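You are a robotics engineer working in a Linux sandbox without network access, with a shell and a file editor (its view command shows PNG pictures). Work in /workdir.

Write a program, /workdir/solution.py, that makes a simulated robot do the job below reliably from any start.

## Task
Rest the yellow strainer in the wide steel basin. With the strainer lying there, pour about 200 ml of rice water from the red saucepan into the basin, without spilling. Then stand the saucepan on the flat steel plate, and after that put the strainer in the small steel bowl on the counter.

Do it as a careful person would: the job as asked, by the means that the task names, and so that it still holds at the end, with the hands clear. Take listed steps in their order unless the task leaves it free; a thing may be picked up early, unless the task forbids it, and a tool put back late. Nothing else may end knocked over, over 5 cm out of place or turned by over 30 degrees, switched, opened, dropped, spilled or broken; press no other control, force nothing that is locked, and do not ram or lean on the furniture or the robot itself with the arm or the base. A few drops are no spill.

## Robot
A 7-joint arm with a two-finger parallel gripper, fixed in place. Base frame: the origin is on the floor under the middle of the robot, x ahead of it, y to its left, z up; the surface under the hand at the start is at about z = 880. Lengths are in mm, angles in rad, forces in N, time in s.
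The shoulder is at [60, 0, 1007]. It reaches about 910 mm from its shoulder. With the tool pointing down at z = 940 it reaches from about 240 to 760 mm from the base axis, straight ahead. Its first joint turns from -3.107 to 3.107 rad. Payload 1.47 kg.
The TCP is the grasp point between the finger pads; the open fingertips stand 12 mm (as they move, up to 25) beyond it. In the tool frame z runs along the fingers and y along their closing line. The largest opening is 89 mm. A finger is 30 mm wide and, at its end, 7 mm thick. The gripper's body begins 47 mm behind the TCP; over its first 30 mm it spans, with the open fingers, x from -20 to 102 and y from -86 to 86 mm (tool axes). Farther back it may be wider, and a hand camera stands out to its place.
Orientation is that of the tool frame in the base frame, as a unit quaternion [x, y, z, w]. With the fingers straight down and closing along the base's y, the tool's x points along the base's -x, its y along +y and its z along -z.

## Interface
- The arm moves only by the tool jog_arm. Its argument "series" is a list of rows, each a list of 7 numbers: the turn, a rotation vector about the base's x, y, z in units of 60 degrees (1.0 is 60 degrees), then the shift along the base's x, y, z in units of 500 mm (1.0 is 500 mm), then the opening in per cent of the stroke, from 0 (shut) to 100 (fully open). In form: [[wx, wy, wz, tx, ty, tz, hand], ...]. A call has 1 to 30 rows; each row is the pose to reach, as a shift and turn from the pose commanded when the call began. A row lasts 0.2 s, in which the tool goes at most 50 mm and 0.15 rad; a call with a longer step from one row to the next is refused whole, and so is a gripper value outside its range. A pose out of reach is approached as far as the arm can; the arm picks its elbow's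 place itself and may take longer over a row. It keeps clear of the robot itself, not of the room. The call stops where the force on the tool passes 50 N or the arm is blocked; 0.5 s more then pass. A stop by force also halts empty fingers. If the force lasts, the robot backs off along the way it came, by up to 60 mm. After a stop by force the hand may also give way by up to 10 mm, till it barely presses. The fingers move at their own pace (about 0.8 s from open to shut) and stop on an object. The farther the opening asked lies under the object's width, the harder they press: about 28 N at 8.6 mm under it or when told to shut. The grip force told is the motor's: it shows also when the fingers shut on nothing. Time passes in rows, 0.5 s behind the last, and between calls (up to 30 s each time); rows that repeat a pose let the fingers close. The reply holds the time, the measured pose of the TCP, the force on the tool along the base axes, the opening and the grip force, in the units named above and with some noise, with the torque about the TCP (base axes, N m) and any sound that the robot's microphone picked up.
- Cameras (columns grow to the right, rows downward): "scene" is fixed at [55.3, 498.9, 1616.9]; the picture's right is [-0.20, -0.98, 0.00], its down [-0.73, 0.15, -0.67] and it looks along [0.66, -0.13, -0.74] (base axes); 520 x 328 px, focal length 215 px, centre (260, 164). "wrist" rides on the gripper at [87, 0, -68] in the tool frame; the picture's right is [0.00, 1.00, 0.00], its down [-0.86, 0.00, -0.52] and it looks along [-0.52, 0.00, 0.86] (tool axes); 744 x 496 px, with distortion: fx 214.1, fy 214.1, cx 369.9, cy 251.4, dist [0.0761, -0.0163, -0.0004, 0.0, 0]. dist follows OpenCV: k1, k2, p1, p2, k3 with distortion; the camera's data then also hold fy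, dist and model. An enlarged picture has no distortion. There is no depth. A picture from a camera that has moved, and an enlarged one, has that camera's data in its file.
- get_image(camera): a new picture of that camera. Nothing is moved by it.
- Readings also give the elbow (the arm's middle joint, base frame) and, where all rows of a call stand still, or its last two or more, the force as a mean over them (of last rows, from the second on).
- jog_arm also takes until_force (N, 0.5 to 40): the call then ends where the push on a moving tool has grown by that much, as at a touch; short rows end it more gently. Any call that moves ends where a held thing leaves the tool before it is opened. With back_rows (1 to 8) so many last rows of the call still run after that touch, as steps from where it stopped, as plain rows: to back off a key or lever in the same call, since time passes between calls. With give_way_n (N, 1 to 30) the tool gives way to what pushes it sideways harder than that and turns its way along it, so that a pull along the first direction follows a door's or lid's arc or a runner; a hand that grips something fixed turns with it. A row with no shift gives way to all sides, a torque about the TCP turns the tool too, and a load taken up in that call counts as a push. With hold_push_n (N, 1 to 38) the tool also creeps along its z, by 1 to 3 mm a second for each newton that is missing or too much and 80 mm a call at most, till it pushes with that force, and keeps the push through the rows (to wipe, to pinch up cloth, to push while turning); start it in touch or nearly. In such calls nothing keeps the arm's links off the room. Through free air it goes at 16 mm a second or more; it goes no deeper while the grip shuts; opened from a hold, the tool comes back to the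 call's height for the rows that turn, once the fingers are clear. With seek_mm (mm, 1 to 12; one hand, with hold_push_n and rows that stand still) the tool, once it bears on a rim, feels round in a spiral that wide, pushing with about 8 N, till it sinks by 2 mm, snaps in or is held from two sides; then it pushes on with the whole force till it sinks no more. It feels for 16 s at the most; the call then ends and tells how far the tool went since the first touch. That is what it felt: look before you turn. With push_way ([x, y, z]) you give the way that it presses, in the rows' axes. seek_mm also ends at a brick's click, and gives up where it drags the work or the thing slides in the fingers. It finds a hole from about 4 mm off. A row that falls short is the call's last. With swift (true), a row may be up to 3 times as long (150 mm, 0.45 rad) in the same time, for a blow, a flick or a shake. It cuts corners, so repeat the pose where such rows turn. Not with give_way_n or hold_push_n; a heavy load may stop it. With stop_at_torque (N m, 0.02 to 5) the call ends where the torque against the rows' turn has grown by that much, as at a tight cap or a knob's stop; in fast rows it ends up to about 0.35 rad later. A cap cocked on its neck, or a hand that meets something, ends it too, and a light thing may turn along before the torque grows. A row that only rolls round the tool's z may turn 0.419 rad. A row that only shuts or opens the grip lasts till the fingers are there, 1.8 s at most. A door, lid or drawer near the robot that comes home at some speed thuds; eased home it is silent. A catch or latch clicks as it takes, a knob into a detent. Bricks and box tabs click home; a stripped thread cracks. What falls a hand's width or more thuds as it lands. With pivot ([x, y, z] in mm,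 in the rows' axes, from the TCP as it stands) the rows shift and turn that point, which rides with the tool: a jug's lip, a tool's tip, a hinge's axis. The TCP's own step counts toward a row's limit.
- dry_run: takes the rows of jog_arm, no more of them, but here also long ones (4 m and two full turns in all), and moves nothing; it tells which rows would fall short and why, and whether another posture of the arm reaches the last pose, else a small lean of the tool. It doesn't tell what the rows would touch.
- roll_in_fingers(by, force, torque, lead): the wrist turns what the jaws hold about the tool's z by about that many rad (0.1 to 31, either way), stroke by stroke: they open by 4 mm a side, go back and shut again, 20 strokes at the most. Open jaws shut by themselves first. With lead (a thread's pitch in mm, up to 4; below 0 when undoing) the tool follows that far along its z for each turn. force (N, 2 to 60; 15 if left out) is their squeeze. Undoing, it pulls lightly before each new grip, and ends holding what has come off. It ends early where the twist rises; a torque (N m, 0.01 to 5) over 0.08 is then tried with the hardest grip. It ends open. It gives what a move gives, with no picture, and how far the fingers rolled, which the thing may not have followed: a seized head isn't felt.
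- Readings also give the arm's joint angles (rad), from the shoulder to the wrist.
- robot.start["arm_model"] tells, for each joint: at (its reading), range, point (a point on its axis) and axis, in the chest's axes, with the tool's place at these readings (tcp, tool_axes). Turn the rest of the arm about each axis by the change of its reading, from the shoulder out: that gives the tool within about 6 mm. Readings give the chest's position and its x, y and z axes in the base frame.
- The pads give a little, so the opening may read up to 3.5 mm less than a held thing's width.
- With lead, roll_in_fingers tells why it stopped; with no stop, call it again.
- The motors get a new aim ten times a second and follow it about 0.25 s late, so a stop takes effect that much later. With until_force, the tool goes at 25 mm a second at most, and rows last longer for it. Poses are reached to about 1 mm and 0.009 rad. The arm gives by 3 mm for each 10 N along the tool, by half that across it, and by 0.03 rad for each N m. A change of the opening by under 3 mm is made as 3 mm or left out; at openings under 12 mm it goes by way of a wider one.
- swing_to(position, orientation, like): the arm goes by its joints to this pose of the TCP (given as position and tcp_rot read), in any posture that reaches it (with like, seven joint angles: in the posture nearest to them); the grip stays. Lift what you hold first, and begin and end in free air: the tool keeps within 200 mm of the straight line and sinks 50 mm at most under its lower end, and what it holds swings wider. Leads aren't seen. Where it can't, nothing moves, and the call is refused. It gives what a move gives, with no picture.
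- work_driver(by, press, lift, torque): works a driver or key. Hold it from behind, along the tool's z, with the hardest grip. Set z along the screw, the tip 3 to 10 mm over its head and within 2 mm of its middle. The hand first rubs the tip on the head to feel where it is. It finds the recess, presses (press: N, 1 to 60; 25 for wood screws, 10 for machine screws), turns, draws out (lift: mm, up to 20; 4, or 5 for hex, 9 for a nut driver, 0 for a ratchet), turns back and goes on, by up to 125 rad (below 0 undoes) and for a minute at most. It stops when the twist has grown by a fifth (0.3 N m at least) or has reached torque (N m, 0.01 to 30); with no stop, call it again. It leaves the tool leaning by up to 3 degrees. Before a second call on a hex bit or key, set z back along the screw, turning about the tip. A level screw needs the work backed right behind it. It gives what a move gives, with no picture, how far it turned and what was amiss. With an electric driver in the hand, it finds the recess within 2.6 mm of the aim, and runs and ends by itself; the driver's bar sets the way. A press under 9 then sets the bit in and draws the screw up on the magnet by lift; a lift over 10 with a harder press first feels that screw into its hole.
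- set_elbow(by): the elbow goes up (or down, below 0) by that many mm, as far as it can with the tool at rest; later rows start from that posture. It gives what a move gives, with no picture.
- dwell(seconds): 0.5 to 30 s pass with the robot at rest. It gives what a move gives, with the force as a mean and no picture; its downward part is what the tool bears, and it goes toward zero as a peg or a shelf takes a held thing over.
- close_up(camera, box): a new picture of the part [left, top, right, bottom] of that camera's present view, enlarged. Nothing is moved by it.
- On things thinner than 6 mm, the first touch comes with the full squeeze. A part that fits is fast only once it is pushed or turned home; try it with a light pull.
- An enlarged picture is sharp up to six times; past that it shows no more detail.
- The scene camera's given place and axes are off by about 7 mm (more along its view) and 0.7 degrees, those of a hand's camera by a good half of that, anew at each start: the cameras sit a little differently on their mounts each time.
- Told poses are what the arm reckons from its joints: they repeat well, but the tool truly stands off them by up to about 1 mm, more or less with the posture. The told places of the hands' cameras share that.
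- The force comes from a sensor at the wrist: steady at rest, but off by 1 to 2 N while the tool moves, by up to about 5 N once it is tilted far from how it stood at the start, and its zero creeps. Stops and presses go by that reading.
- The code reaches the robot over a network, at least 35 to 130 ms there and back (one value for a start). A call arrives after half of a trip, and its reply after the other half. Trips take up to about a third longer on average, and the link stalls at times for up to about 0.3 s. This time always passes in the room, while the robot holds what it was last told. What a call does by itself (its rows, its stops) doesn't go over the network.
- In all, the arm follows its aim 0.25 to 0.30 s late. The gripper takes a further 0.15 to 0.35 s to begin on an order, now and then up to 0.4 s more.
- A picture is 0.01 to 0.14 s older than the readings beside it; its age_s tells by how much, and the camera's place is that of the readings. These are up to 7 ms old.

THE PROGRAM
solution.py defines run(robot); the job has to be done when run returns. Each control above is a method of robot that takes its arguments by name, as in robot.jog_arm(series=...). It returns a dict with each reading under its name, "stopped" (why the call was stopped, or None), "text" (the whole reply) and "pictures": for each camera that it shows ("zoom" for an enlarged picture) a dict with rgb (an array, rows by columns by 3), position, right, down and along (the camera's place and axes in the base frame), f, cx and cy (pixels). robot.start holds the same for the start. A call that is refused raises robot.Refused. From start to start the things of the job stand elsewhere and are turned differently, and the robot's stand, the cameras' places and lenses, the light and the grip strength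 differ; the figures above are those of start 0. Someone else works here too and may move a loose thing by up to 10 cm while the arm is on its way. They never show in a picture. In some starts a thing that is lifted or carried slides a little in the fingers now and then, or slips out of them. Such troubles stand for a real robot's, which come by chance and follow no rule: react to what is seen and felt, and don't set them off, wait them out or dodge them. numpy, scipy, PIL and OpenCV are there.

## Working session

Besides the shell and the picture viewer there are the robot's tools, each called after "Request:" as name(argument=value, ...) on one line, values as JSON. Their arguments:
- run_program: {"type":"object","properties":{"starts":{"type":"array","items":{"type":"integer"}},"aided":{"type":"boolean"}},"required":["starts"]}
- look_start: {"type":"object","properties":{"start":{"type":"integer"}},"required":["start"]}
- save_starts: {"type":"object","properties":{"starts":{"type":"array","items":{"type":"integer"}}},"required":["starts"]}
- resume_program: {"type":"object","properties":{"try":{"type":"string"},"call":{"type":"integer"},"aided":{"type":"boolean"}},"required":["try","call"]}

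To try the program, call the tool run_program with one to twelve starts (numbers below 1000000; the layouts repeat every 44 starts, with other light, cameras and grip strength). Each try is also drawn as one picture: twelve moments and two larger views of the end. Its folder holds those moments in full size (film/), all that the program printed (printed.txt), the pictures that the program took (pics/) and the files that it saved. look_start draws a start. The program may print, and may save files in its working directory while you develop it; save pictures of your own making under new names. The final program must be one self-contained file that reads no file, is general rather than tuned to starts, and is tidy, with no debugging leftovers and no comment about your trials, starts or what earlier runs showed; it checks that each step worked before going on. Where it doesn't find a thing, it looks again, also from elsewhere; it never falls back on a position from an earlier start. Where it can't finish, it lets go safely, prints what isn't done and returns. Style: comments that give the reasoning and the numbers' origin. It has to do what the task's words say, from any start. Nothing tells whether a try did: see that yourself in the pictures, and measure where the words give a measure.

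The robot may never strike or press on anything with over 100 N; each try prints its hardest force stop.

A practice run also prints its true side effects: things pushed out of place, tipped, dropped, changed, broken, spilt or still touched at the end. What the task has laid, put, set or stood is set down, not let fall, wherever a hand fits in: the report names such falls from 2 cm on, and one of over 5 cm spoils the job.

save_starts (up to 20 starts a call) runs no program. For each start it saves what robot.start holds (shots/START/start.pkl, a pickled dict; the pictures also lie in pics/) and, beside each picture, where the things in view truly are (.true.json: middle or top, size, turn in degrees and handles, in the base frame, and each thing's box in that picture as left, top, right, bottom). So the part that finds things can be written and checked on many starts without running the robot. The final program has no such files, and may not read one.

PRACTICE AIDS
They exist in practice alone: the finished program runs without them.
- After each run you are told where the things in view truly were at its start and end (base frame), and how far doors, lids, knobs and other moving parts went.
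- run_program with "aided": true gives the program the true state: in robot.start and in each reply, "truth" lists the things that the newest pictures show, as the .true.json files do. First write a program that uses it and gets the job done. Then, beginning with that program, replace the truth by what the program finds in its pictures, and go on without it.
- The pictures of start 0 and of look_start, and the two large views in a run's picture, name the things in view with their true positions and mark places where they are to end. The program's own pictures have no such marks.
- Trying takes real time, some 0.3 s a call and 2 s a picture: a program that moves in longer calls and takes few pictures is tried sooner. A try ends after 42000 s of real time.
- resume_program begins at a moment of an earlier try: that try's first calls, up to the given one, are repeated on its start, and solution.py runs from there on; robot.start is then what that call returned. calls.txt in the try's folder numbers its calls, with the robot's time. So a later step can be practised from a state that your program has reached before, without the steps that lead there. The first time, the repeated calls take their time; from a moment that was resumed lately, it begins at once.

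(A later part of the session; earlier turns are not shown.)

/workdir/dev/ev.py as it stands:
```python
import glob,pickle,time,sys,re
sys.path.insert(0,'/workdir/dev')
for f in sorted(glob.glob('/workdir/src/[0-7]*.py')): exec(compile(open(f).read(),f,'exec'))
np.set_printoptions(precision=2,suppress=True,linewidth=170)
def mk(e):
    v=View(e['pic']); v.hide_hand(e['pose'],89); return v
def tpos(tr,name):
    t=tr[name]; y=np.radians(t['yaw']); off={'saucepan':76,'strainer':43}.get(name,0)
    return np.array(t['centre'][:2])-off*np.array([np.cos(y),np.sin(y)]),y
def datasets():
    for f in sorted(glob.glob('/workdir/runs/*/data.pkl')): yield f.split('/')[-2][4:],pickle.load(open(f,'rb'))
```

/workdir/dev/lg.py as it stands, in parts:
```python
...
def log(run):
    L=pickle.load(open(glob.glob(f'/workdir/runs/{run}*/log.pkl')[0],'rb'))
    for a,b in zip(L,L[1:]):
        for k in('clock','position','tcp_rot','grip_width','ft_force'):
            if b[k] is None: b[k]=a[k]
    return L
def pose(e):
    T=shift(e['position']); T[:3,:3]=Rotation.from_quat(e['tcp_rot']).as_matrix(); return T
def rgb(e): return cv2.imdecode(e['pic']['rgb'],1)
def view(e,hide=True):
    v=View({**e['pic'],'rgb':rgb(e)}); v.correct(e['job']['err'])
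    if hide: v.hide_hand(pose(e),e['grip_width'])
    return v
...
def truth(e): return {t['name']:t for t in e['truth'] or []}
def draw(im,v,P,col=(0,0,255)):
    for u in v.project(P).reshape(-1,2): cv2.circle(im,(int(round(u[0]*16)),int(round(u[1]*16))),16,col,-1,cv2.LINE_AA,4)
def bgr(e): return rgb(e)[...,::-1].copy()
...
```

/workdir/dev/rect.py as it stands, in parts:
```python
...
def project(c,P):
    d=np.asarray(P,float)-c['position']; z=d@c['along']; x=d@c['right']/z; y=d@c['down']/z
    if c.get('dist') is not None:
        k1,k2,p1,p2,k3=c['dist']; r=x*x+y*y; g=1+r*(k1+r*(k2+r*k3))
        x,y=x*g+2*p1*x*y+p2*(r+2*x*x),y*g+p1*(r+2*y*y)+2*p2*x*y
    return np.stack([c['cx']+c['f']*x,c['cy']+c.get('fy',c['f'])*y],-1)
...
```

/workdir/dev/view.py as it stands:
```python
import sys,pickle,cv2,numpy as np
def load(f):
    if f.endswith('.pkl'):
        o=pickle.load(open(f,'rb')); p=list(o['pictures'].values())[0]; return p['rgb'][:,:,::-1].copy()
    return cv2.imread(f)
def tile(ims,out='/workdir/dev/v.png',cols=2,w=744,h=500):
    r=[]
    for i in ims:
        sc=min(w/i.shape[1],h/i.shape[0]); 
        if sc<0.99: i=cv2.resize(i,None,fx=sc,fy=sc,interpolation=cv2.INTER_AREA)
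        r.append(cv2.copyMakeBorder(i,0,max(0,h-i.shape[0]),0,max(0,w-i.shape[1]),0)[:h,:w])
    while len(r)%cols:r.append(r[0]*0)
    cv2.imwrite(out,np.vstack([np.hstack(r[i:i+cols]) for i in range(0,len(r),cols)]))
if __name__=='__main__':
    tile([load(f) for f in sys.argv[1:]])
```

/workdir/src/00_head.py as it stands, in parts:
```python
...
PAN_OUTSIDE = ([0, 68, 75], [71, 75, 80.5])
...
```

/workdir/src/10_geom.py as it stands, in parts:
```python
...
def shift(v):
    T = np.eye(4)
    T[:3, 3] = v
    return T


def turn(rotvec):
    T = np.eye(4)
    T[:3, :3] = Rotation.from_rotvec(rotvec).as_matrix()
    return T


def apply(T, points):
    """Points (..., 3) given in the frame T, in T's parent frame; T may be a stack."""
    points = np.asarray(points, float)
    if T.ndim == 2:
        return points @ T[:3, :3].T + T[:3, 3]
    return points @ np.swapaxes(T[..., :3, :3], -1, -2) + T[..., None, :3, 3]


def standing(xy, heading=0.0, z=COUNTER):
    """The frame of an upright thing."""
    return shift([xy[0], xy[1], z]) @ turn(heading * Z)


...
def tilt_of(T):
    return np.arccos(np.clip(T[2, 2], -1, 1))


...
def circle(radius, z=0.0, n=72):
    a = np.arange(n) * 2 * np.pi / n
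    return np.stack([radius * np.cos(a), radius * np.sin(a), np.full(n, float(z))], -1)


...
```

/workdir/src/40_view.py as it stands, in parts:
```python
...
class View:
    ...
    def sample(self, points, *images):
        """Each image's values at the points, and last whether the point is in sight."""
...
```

View /workdir/dev/v.png

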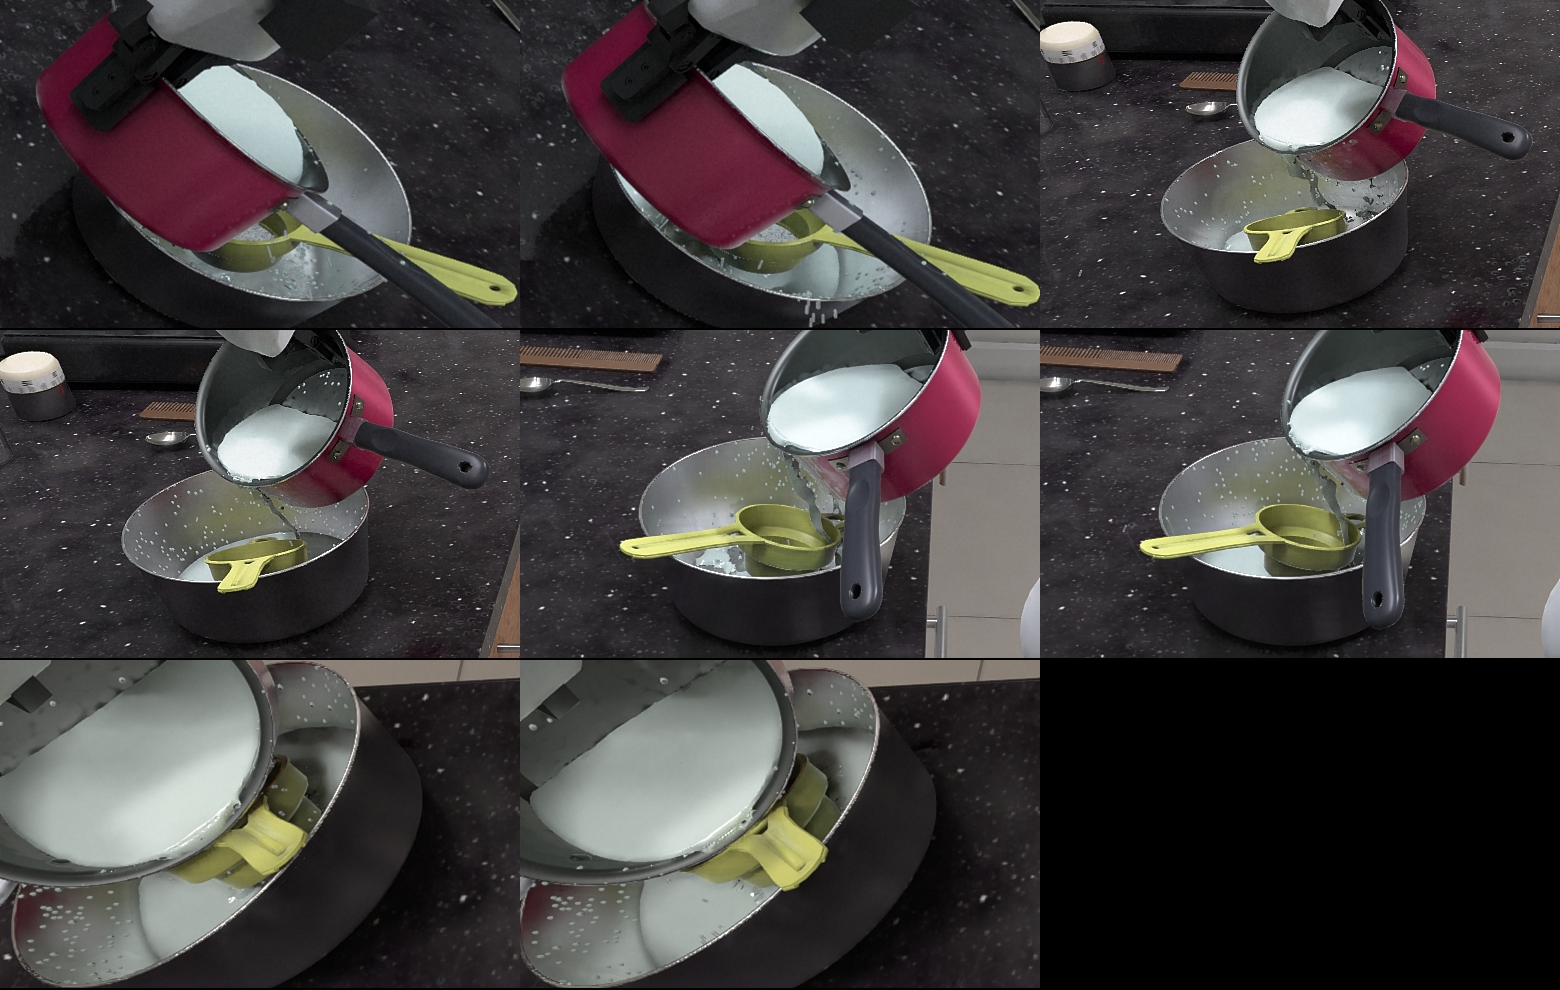

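```bash
cd /workdir
cat > dev/fit.py <<'E'
GEO=dict(lip=(80.0,73.6),foot=(70.0,1.5),top=(75.0,68.0),shoulder=(73.3,69.0),inner=(69.3,73.2))
def signed_distance(mask):
    mask=mask.astype(np.uint8)
    return np.where(mask,0.5-cv2.distanceTransform(mask,cv2.DIST_L2,5),cv2.distanceTransform(1-mask,cv2.DIST_L2,5)-0.5)
def largest_patch(mask):
    _,labels,stats,_=cv2.connectedComponentsWithStats(cv2.morphologyEx(mask.astype(np.uint8),cv2.MORPH_OPEN,np.ones((3,3))))
    return labels==1+stats[1:,cv2.CC_STAT_AREA].argmax() if len(stats)>1 else mask
def masks(view,frame):
    red=largest_patch(cv2.GaussianBlur(view.red,(0,0),1.0)>0.24)
    green=cv2.GaussianBlur(view.rgb[...,1],(0,0),1.0)
    pts=apply(frame,np.concatenate([circle(r,25,24) for r in (15,35,55)]))
    g,seen=view.sample(pts,green)
    bright=np.percentile(g[seen],75)
    m=cv2.morphologyEx((green>0.66*bright).astype(np.uint8),cv2.MORPH_OPEN,np.ones((7,7)))
    _,labels=cv2.connectedComponents(m)
    uv=view.project(pts[seen]).round().astype(int); l=labels[uv[:,1],uv[:,0]]
    return red,labels==np.bincount(l[l>0]).argmax()
def inner(z): return np.interp(z,[3,68],GEO['inner'])
def outline(frame,level,eye):
    eye=apply(np.linalg.inv(frame),eye); n=circle(1.0,n=120)
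    ring=lambda r,z: r*n+z*Z
    def at(points,z): return np.linalg.norm((points+(eye-points)*((z-points[:,2])/(eye[2]-points[:,2]))[:,None])[:,:2],axis=1)
    foot,top,lip,sh=(ring(*GEO[k]) for k in('foot','top','lip','shoulder'))
    slope=(GEO['top'][0]-GEO['foot'][0])/(GEO['top'][1]-GEO['foot'][1])
    facing=((eye-foot)*(n-slope*Z)).sum(1)>0
    ends=np.flatnonzero(facing!=np.roll(facing,1))
    wall=np.concatenate([foot[facing],np.linspace(foot[ends],top[ends],16).reshape(-1,3)])
    wall=wall[at(wall,GEO['lip'][1])>GEO['lip'][0]+1]
    z=np.linspace(5,65,7)
    onwall=np.min([at(lip,h)-np.interp(h,*PAN_OUTSIDE) for h in z],0)<-1
    lip=lip[onwall&(n@eye>0)&(at(lip,GEO['lip'][1]-3)<GEO['lip'][0])]
    up=frame[2,:3]
    zw=level-inner(level)*(n@up)/up[2]; zw=level-inner(zw)*(n@up)/up[2]
    shore=inner(zw)[:,None]*n+zw[:,None]*Z
    shore=shore[(zw>5)&(zw<62)&(at(shore,GEO['shoulder'][1])<GEO['shoulder'][0]-1.5)]
    t=((level*Z-eye)@up)/((sh-eye)@up); hit=eye+(sh-eye)*t[:,None]
    sh=sh[(t>1)&(np.linalg.norm(hit[:,:2],axis=1)<66)]
    return [wall,lip],[shore,sh]
def fit_pan(view,frame,grasp,level=35.,dbg=None,free=(2,0.01,15,0.15,0.15,0.04,15)):
    red,water=masks(view,frame); maps=[cv2.GaussianBlur(signed_distance(m),(0,0),1.0) for m in(red,water)]
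    pivot=shift(grasp[:3,3])@turn(np.arctan2(grasp[1,3],grasp[0,3])*Z)
    posed=lambda p: frame@pivot@shift(p[:3])@turn(p[3:6])@np.linalg.inv(pivot)
    free=np.array(free,float); p=np.zeros(7); steps=np.array([.3]*3+[.003]*3+[.3])
    for scale in (40,30,20,14,10,7,5,3,2,1.5,1.5,1.5):
        parts=outline(posed(p),level+p[6],view.position); P=[np.concatenate(x) for x in parts]
        rises=np.r_[np.ones(len(parts[1][0])),np.zeros(len(parts[1][1]))][:,None]*Z
        def res(d):
            F=posed(p+d); a=view.sample(apply(F,P[0]),maps[0]) if len(P[0]) else [np.zeros(0),np.zeros(0,bool)]; b=view.sample(apply(F,P[1]+d[6]*rises),maps[1])
            return np.r_[a[0],b[0]],np.r_[a[1],b[1]]
        b,seen=res(np.zeros(7))
        A=np.stack([(res(d)[0]-res(-d)[0])/(2*d.sum()) for d in np.diag(steps)],1)[seen]; b=b[seen]
        w=1/(1+(b/scale)**2)**2; pr=(2*scale/free)**2
        p=p+np.linalg.solve(A.T@(A*w[:,None])+np.diag(pr),-A.T@(b*w)-(3/free)**2*p)
    if dbg is not None: dbg.update(red=red,water=water,parts=parts,b=b,maps=maps)
    return posed(p),level+p[6],p,(np.abs(b)<2).mean(),len(b)
E
cat > dev/a2.py <<'E'
exec(open('/workdir/dev/lg.py').read().split("if __name__")[0]); exec(open('dev/fit.py').read())
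ims=[]; show=[int(x) for x in sys.argv[2].split(',')] if len(sys.argv)>2 else []
for r in sys.argv[1].split(','):
    L=log(r); G=None; print(r); last=None
    for i,e in enumerate(L):
        if 'pic' in e and e['job']['held']=='saucepan' and e['call']=='get_image':
            if G is None: G=e['job']['grasp']
            if last==i-1: continue
            last=i
            t=truth(e).get('saucepan'); T=pose(e)@np.linalg.inv(G); v=view(e); d={}
            F,lev,p,q,n=fit_pan(v,T,G,dbg=d)
            err=(np.array(t['centre'])-apply(F,[76,0,42])).round() if t else None
            print(' ',i,e.get('tag','')[:1],'tilt',t and t['tilt'],f'{np.degrees(tilt_of(F)):.1f}','err',err,'p',p[[0,2]].round(1),np.degrees(p[3:6]).round(1),f'lev {lev:.1f} q {q:.2f} n{n} w',e['grip_width'])
            if i in show:
                im=bgr(e)
                for m,c in((d['red'],(0,255,255)),(d['water'],(255,0,0))): cv2.drawContours(im,cv2.findContours(m.astype(np.uint8),cv2.RETR_LIST,cv2.CHAIN_APPROX_NONE)[0],-1,c,1)
                for x in d['parts']:
                    for y in x: draw(im,v,apply(F,y),(0,255,0))
                ims.append(im)
if ims: tile(ims)
E
time python3 dev/a2.py 022_start0,022_start1 52,55,64,84
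```

```text
022_start0
  50  tilt 2 0.6 err [ 1. -1. -1.] p [1.7 2.3] [0.3 0.1 0.3] lev 36.2 q 0.75 n114 w 4.7
  56  tilt 2 6.8 err [ 8. -3.  7.] p [ 1.3 -0.7] [ 1.2 -5.4 -3. ] lev 40.6 q 0.51 n116 w 5.2
  59  tilt 2 3.8 err [ 1. -1.  5.] p [ 0.  -8.9] [-3.8  0.9  0.1] lev 37.1 q 0.59 n121 w 6.0
  61  tilt 1 0.5 err [ 2. -2.  4.] p [ 0.2 -3.6] [-1.9 -2.2 -0.1] lev 37.5 q 0.73 n119 w 6.0
  64 c tilt 13 12.5 err [ 1. -2.  5.] p [ 0.2 -7.5] [-3.2 -0.1  0.5] lev 37.6 q 0.71 n122 w 6.0
  71 c tilt 13 15.5 err [ 0. -2.  5.] p [-0.4 -3.2] [-2.  -3.   0.4] lev 34.0 q 0.79 n121 w 6.0
  78 c tilt 13 14.8 err [ 0. -1.  4.] p [-0.2 -3.8] [-2.5 -2.3  0.8] lev 29.0 q 0.78 n120 w 6.0
  83  tilt 1 5.7 err [ 2. -1.  1.] p [0.6 2.4] [ 1.5 -6.2  0.5] lev 29.0 q 0.45 n115 w 6.0
  88  tilt 1 8.0 err [  4.   2. -26.] p [0.3 6.1] [ 7.2  2.9 -1.2] lev 14.5 q 0.32 n90 w 6.0
  90  tilt 1 12.7 err [  6.   2. -39.] p [-0.5  8.2] [11.   5.8 -2.3] lev 7.5 q 0.47 n68 w 6.0
022_start1
  52  tilt 1 2.5 err [ 3. -0.  4.] p [ 0.5 -6.2] [2.3 0.4 0.3] lev 43.3 q 0.77 n98 w 5.9
  55  tilt 15 10.3 err [ -4.  -2. -22.] p [-0.  -8.2] [-9.9  1.3  2.5] lev 15.1 q 0.89 n62 w 10.3
  58  tilt 16 12.6 err [ -4.   1. -13.] p [  0.7 -10. ] [-10.3  -3.    2.5] lev 21.6 q 0.73 n79 w 10.3
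  60  tilt 17 16.4 err [ -4.   1. -17.] p [ 0.4 -4.4] [-13.3  -1.6   2.1] lev 16.5 q 1.00 n58 w 10.3
  62  tilt 23 16.6 err [ -6.  -4. -19.] p [ -0.1 -10.3] [-8.9  0.8  2.6] lev 19.2 q 0.64 n74 w 10.3
  64  tilt 14 11.5 err [ -4.  -0. -18.] p [ 0.1 -6.6] [-11.8  -0.9   2.1] lev 16.1 q 0.47 n74 w 10.3
  66  tilt 17 16.2 err [ -4.   0. -17.] p [ 0.4 -4.8] [-13.4  -1.6   2.2] lev 16.2 q 0.93 n61 w 10.3
  70  tilt 16 19.6 err [-4.  4. -7.] p [ 1.9 -3.8] [-14.   -9.5   2.3] lev 25.8 q 0.69 n80 w 10.3
  73  tilt 13 11.9 err [ -5.   1. -18.] p [ 0.3 -5.5] [-12.6  -0.9   1.7] lev 13.6 q 0.48 n65 w 10.3
  75  tilt 18 17.0 err [ -3.   1. -15.] p [ 0.4 -6.4] [-10.8  -1.2   1.5] lev 15.7 q 0.48 n77 w 10.3
  77  tilt 11 11.9 err [ -3.   2. -16.] p [ 0.3 -3.5] [-11.7  -1.6   1.7] lev 13.9 q 0.46 n74 w 10.3
  79  tilt 12 17.3 err [-1.  6. -4.] p [ 2.  -5.6] [-11.4  -8.5   2.7] lev 27.1 q 0.82 n80 w 10.3
  81  tilt 15 13.8 err [-3.  4. -7.] p [  1.7 -12. ] [-5.2 -7.4  2.2] lev 32.2 q 0.78 n90 w 10.3
  84 c tilt 25 26.8 err [-1.  4. -6.] p [  1.5 -10.7] [-7.3 -7.8  3.6] lev 31.9 q 0.65 n65 w 10.3
  91 c tilt 27 33.5 err [-0.  8. -1.] p [ 0.7 -5.1] [-15.  -11.4   3.3] lev 14.2 q 0.53 n81 w 9.9
  98 c tilt 27 31.8 err [-1.  8.  2.] p [  1.3 -10. ] [-16.6  -8.8   3.8] lev 10.2 q 0.69 n75 w 9.9
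  106  tilt 18 22.9 err [  0. -10.  -7.] p [ -0.1 -11.9] [-15.5  -9.8   2. ] lev 5.6 q 0.52 n71 w 10.3
  128  tilt 13 16.3 err [-13.  -6.  -4.] p [  0.9 -20.8] [ -8.  -14.   -0.6] lev 14.2 q 0.65 n92 w 10.3<string>:51: RuntimeWarning: invalid value encountered in subtract
<string>:53: RuntimeWarning: invalid value encountered in multiply
Traceback (most recent call last):
  File "/workdir/dev/a2.py", line 11, in <module>
    F,lev,p,q,n=fit_pan(v,T,G,dbg=d)
                ~~~~~~~^^^^^^^^^^^^^
  File "<string>", line 50, in fit_pan
  File "<string>", line 48, in res
  File "/workdir/src/40_view.py", line 45, in sample
    values = [cv2.remap(image, flat, None, cv2.INTER_LINEAR, borderMode=cv2.BORDER_REPLICATE)
              ~~~~~~~~~^^^^^^^^^^^^^^^^^^^^^^^^^^^^^^^^^^^^^^^^^^^^^^^^^^^^^^^^^^^^^^^^^^^^^^
cv2.error: OpenCV(4.12.0) /io/opencv/modules/imgproc/src/imgwarp.cpp:1703: error: (-215:Assertion failed) !_map1.empty() in function 'remap'


real	0m2.316s
user	0m2.423s
sys	0m0.107s
```

View /workdir/dev/v.png

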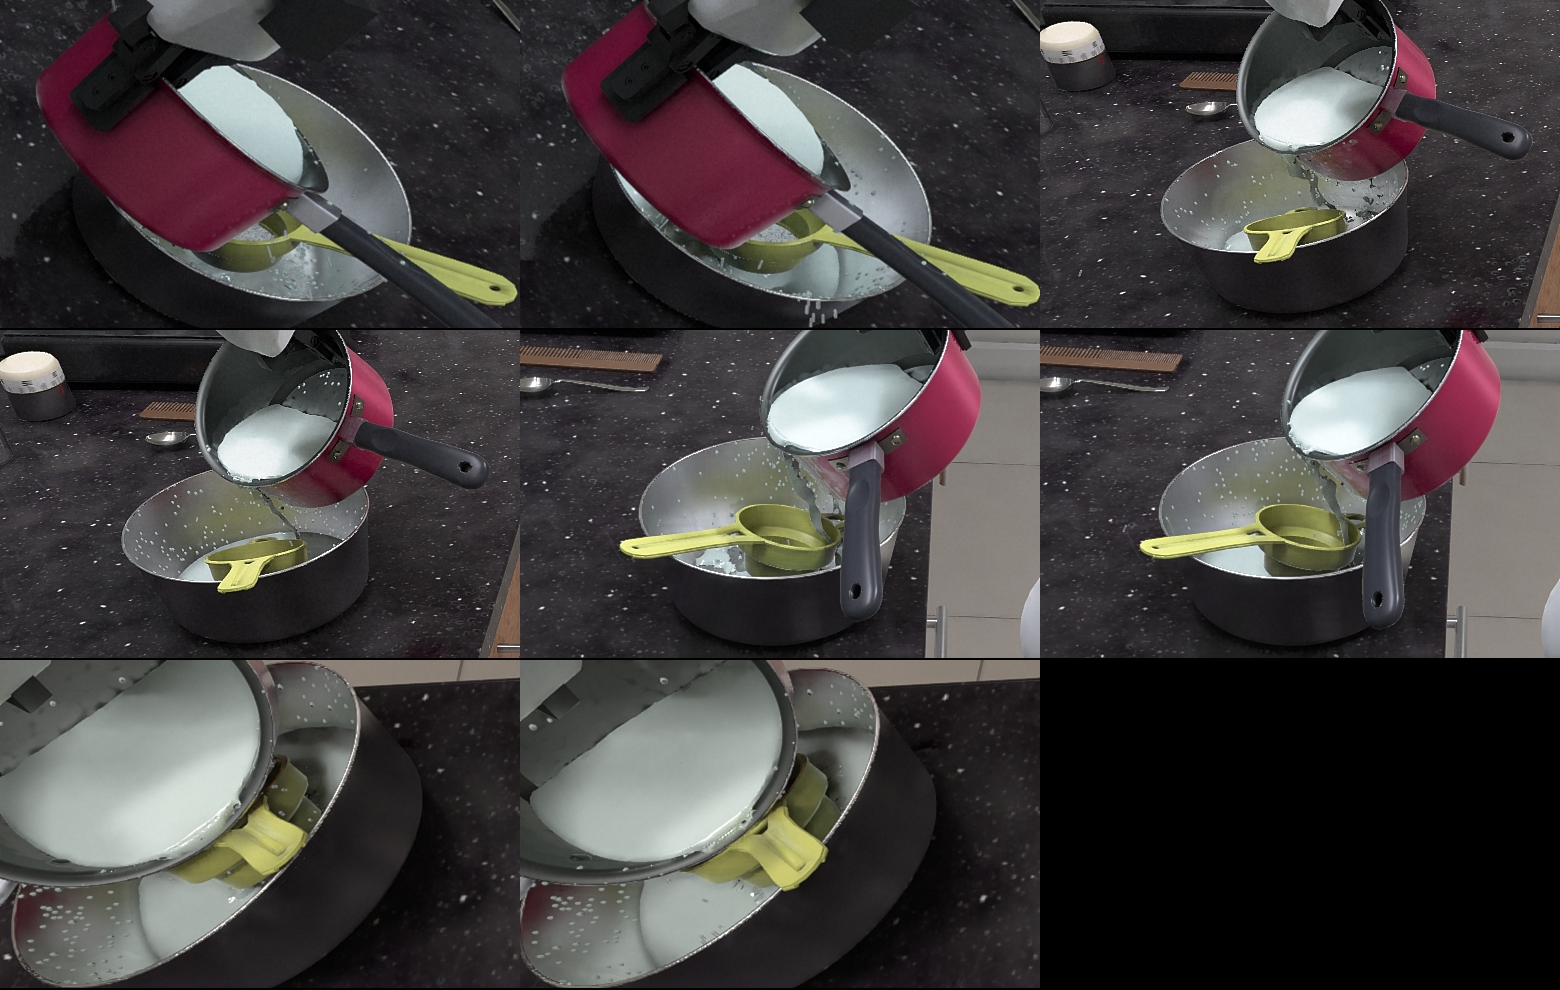

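```bash
cd /workdir && sed -i 's/if last==i-1: continue/if last==i-1 or i>110: continue/' dev/a2.py && python3 dev/a2.py 022_start0,022_start1 50,52,55,84,90,71 >/dev/null 2>&1; ls -la dev/v.png
```

```text
-rw-r--r-- 1 agent agent 2861323 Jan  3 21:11 dev/v.png
```

View /workdir/dev/v.png

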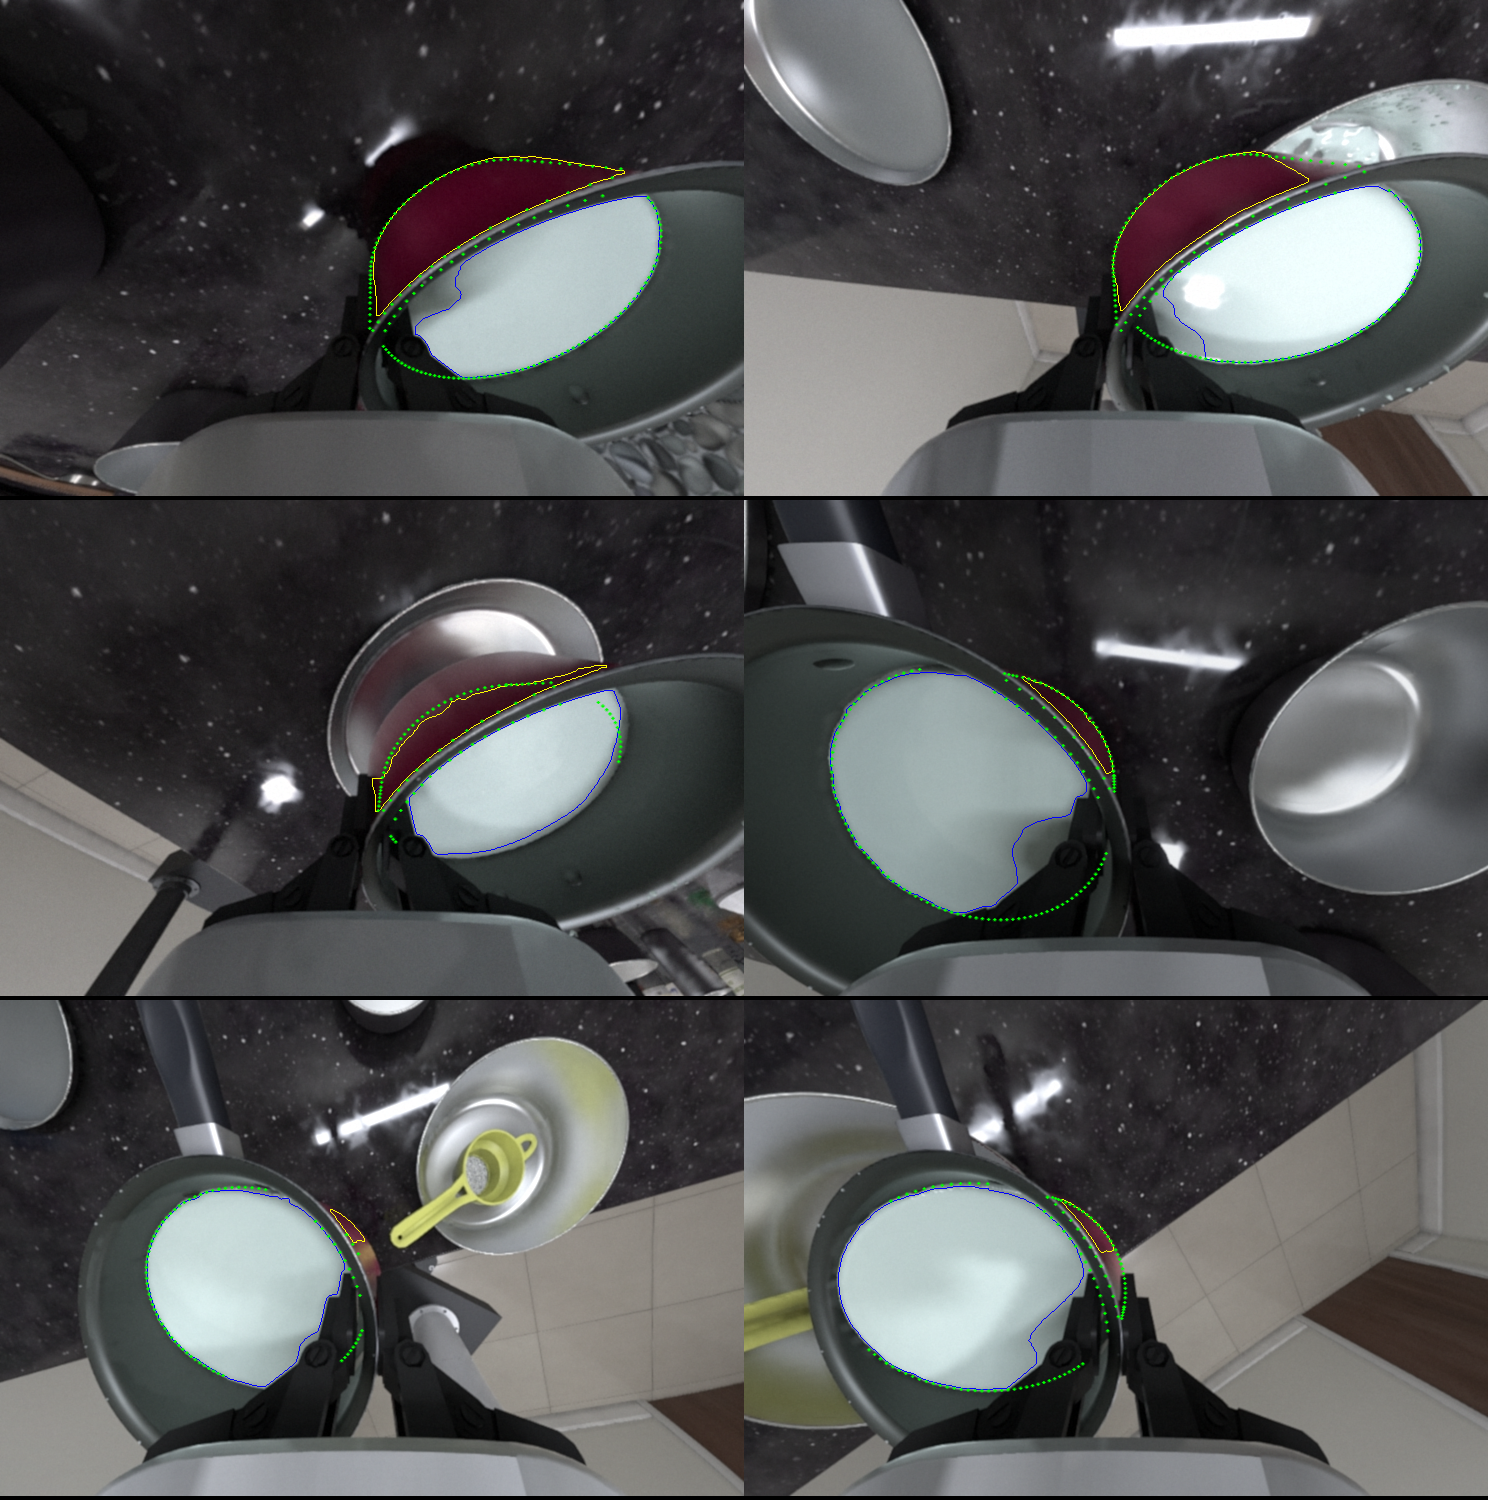

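```bash
cd /workdir && cat > dev/a3.py <<'E'
exec(open('/workdir/dev/lg.py').read().split("if __name__")[0]); exec(open('dev/fit.py').read())
# dataset of pan pictures: hover + held
D=[]
for f in sorted(glob.glob('runs/*/log.pkl')):
    r=f.split('/')[1]
    if r[:3] not in('018','019','022'): continue
    L=log(r); G=None; prev=None
    for i,e in enumerate(L):
        if 'pic' not in e or e['call']!='get_image': continue
        if e['job']['held']=='saucepan':
            if G is None:
                G=e['job']['grasp']; D.append(dict(run=r,i=prev[0],e=prev[1],G=None))
            D.append(dict(run=r,i=i,e=e,G=G))
        else: G=None
        prev=(i,e)
pickle.dump(D,open('dev/pan.pkl','wb'))
from collections import Counter
print(Counter(d['run'] for d in D)); print([(d['run'],d['i'],'saucepan' in truth(d['e'])) for d in D if d['G'] is None])
print([(d['run'],d['i']) for d in D if d['e'].get('tag')=='check'])
print(truth(D[0]['e'])['saucepan'],truth(D[4]['e'])['saucepan'])
E
python3 dev/a3.py; cat runs/019_*/printed.txt | cut -c1-200 | grep -v slid | head -50;  cat runs/018_*/printed.txt | grep tip
```

```text
Counter({'022_start1': 27, '022_start6': 18, '019_start1': 14, '022_start0': 14, '019_start4': 13, '019_start7': 13, '022_start7': 13, '018_start0': 8, '018_start2': 8, '018_start3': 7, '019_start6': 2})
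[('018_start0', 42, True), ('018_start2', 43, True), ('018_start3', 54, True), ('019_start1', 45, True), ('019_start4', 49, True), ('019_start6', 52, True), ('019_start7', 49, True), ('022_start0', 43, True), ('022_start1', 45, True), ('022_start6', 48, True), ('022_start7', 49, True)]
[('022_start0', 64), ('022_start0', 65), ('022_start0', 71), ('022_start0', 72), ('022_start0', 78), ('022_start0', 79), ('022_start1', 84), ('022_start1', 85), ('022_start1', 91), ('022_start1', 92), ('022_start1', 98), ('022_start1', 99), ('022_start6', 64), ('022_start6', 65), ('022_start6', 71), ('022_start6', 72), ('022_start6', 78), ('022_start6', 79), ('022_start7', 69), ('022_start7', 70), ('022_start7', 76), ('022_start7', 77), ('022_start7', 83), ('022_start7', 84)]
{'name': 'saucepan', 'centre': [742.0, 85.0, 922.0], 'size': [313.0, 161.0, 84.0], 'yaw': -15.0, 'tilt': 0, 'foot_top_z': [880.0, 964.0], 'handles': [[827.0, 62.0, 953.0]]} {'name': 'saucepan', 'centre': [351.0, -48.0, 1035.0], 'size': [313.0, 161.0, 84.0], 'yaw': -155.0, 'tilt': 1, 'foot_top_z': [992.0, 1078.0], 'handles': [[271.0, -86.0, 1066.0]]}
   53 took strainer phi0 lean[0. 0.] w25.3 0.30N g27.7
  102 took saucepan phi-90 lean[10.  0.] w10.8 8.31N g27.5
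31 cum 66 1.1:27 2.1:23 3.2:15 4.3:13 5.3:8 6.4:7 8.4:6 10.5:3 12.5:0
36 cum 183 1.1:30 2.1:17 3.2:13 4.2:9 5.3:7 6.3:4 8.4:1 10.5:1 12.5:0
41 cum 225 1.1:25 2.1:16 3.2:14 4.2:13 5.3:11 6.3:10 8.4:7 10.4:2 12.5:0
^^^^^^^^^^^^^^^^^^^^^^^^^^^^^^^^^^^^^^^^^^^^^^^^^^^^^^^^^^^^^^^^^^^^^^^
  File "solution.py", line 1083, in go
    if self.arm.slack_along(poses, body[::3]) > LEAST_SLACK and self.arm.robot_agrees(poses):
                                                                ~~~~~~~~~~~~~~~~~~~~~^^^^^^^
  File "solution.py", line 358, in robot_agrees
    return "would fall short" not in self.robot.dry_run(series=self.rows(poses[keep]))
                                     ~~~~~~~~~~~~~~~~~~^^^^^^^^^^^^^^^^^^^^^^^^^^^^^^^
  File "solution.py", line 1514, in g
    if 'would fall short' in o: print('  DRY',o[:200])
                                              ~^^^^^^
KeyError: slice(None, 200, None)

end 209 116 calls 27 pics str0.9 bas1.0 sau1.2 bas0.9 bas0.9 bas0.9
   57 took strainer phi0 lean[  0. -20.] w25.2 0.52N g27.5
  106 took saucepan phi-60 lean[ 14. -35.] w10.3 8.29N g27.7
31 cum -3 1.2:9 2.3:6 3.4:4 4.5:5 5.6:5 6.7:3 8.9:3 11.0:0 13.1:0
36 cum 90 1.1:40 2.3:24 3.4:17 4.5:11 5.7:10 6.8:6 8.9:5 11.0:3 13.1:0
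41 cum 209 1.1:36 2.3:19 3.4:15 4.5:9 5.6:5 6.8:4 8.9:5 11.0:3 13.1:0
  243 loc ucepan [305. 816. 884.] h-18 t0 err 5 -2 t0
  266 took strainer phi-0 lean[ -0. -35.] w25.2 0.02N g27.7
LEVEL L0 37.5~0.8/42 L1 ? weighed 209
end 305 166 calls 34 pics str0.9 bas0.9 sau0.7 bas- pla0.8 str0.9 bow1.0
   48 took strainer phi-0 lean[  0. -20.] w25.2 0.13N g27.8
  103 took saucepan phi-60 lean[-11.   0.] w10.0 8.30N g27.9
  STOP ['jog', 'follow', 'go', 'go'] stopped in row 7: the held thing left the tool; the commanded pose is now the measured one
  TROUBLE a move ended early (stopped in row 7: the held thing left the tool; the commanded pose is now the measured one)
  TROUBLE the saucepan is not to be seen
  TROUBLE the saucepan is not to be seen
  TROUBLE the saucepan is not to be seen
  TROUBLE the saucepan is not to be seen
                  ~~~~~~~~~^^^^^^^^^^^^^^^^^^^^^^^^^^^^^
  File "solution.py", line 1534, in w
    r=f(s,*a,**k); fn(s,r,*a,**k); return r
  File "solution.py", line 1313, in take
    hover, tool, lifted = self.approach(thing, lambda: self.rate_grasps(thing, grasps, stations))
                          ~~~~~~~~~~~~~^^^^^^^^^^^^^^^^^^^^^^^^^^^^^^^^^^^^^^^^^^^^^^^^^^^^^^^^^^
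  File "solution.py", line 1269, in approach
    self.locate(thing)
    ~~~~~~~~~~~^^^^^^^
  File "solution.py", line 1534, in w
    r=f(s,*a,**k); fn(s,r,*a,**k); return r
  File "solution.py", line 1261, in locate
    raise Trouble(f"the {thing.name} is not to be seen")
<run_path>.Trouble: the saucepan is not to be seen

  tip 34.6 water 495 -> kept 340 poured 122
  tip 39.6 water 340 -> kept 263 poured 186
  tip 40.7 water 263 -> kept 248 poured 251
  tip 32.9 water 527 -> kept 372 poured 57
  tip 38.6 water 372 -> kept 277 poured 202
  tip 31.8 water 548 -> kept 393 poured 49
  tip 37.2 water 393 -> kept 298 poured 174
  tip 37.2 water 298 -> kept 298 poured 203
```

```bash
cd /workdir && cat > dev/a4.py <<'E'
exec(open('/workdir/dev/lg.py').read().split("if __name__")[0]); exec(open('dev/fit.py').read())
D=pickle.load(open('dev/pan.pkl','rb'))
rows=[]
for k,d in enumerate(D):
    first=d['G'] is not None and D[k-1]['G'] is None
    if not(d['G'] is None or first) or d['run'] in('018_start2','018_start3','019_start6','019_start1','022_start6'): continue
    e=d['e']; v=view(e)
    if first: F=pose(e)@np.linalg.inv(d['G'])
    else: p,y=tpos(truth(e),'saucepan'); F=standing(p,y)
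    eye=apply(np.linalg.inv(F),v.position); a0=np.arctan2(eye[1],eye[0])
    a=a0+np.linspace(-np.pi,np.pi,720); r=np.arange(90,60,-0.25)
    P=np.stack([r[:,None]*np.cos(a),r[:,None]*np.sin(a),np.full((len(r),len(a)),74.5)],-1)
    im=np.stack(v.sample(apply(F,P),*[v.rgb[...,c].copy() for c in(2,1,0)])[:3],-1)
    im=(255*(im/255)**0.6).astype(np.uint8); im[[38,80],::8]=(0,255,0)
    cv2.putText(im,f"{d['run']} r{np.hypot(*eye[:2]):.0f} z{eye[2]:.0f}",(2,12),0,0.45,(0,255,255),1); rows.append(im)
cv2.imwrite('dev/v.png',np.vstack([np.hstack(rows[i:i+2]) for i in range(0,len(rows),2)]))
E
python3 dev/a4.py
```

```text
(no output)
```

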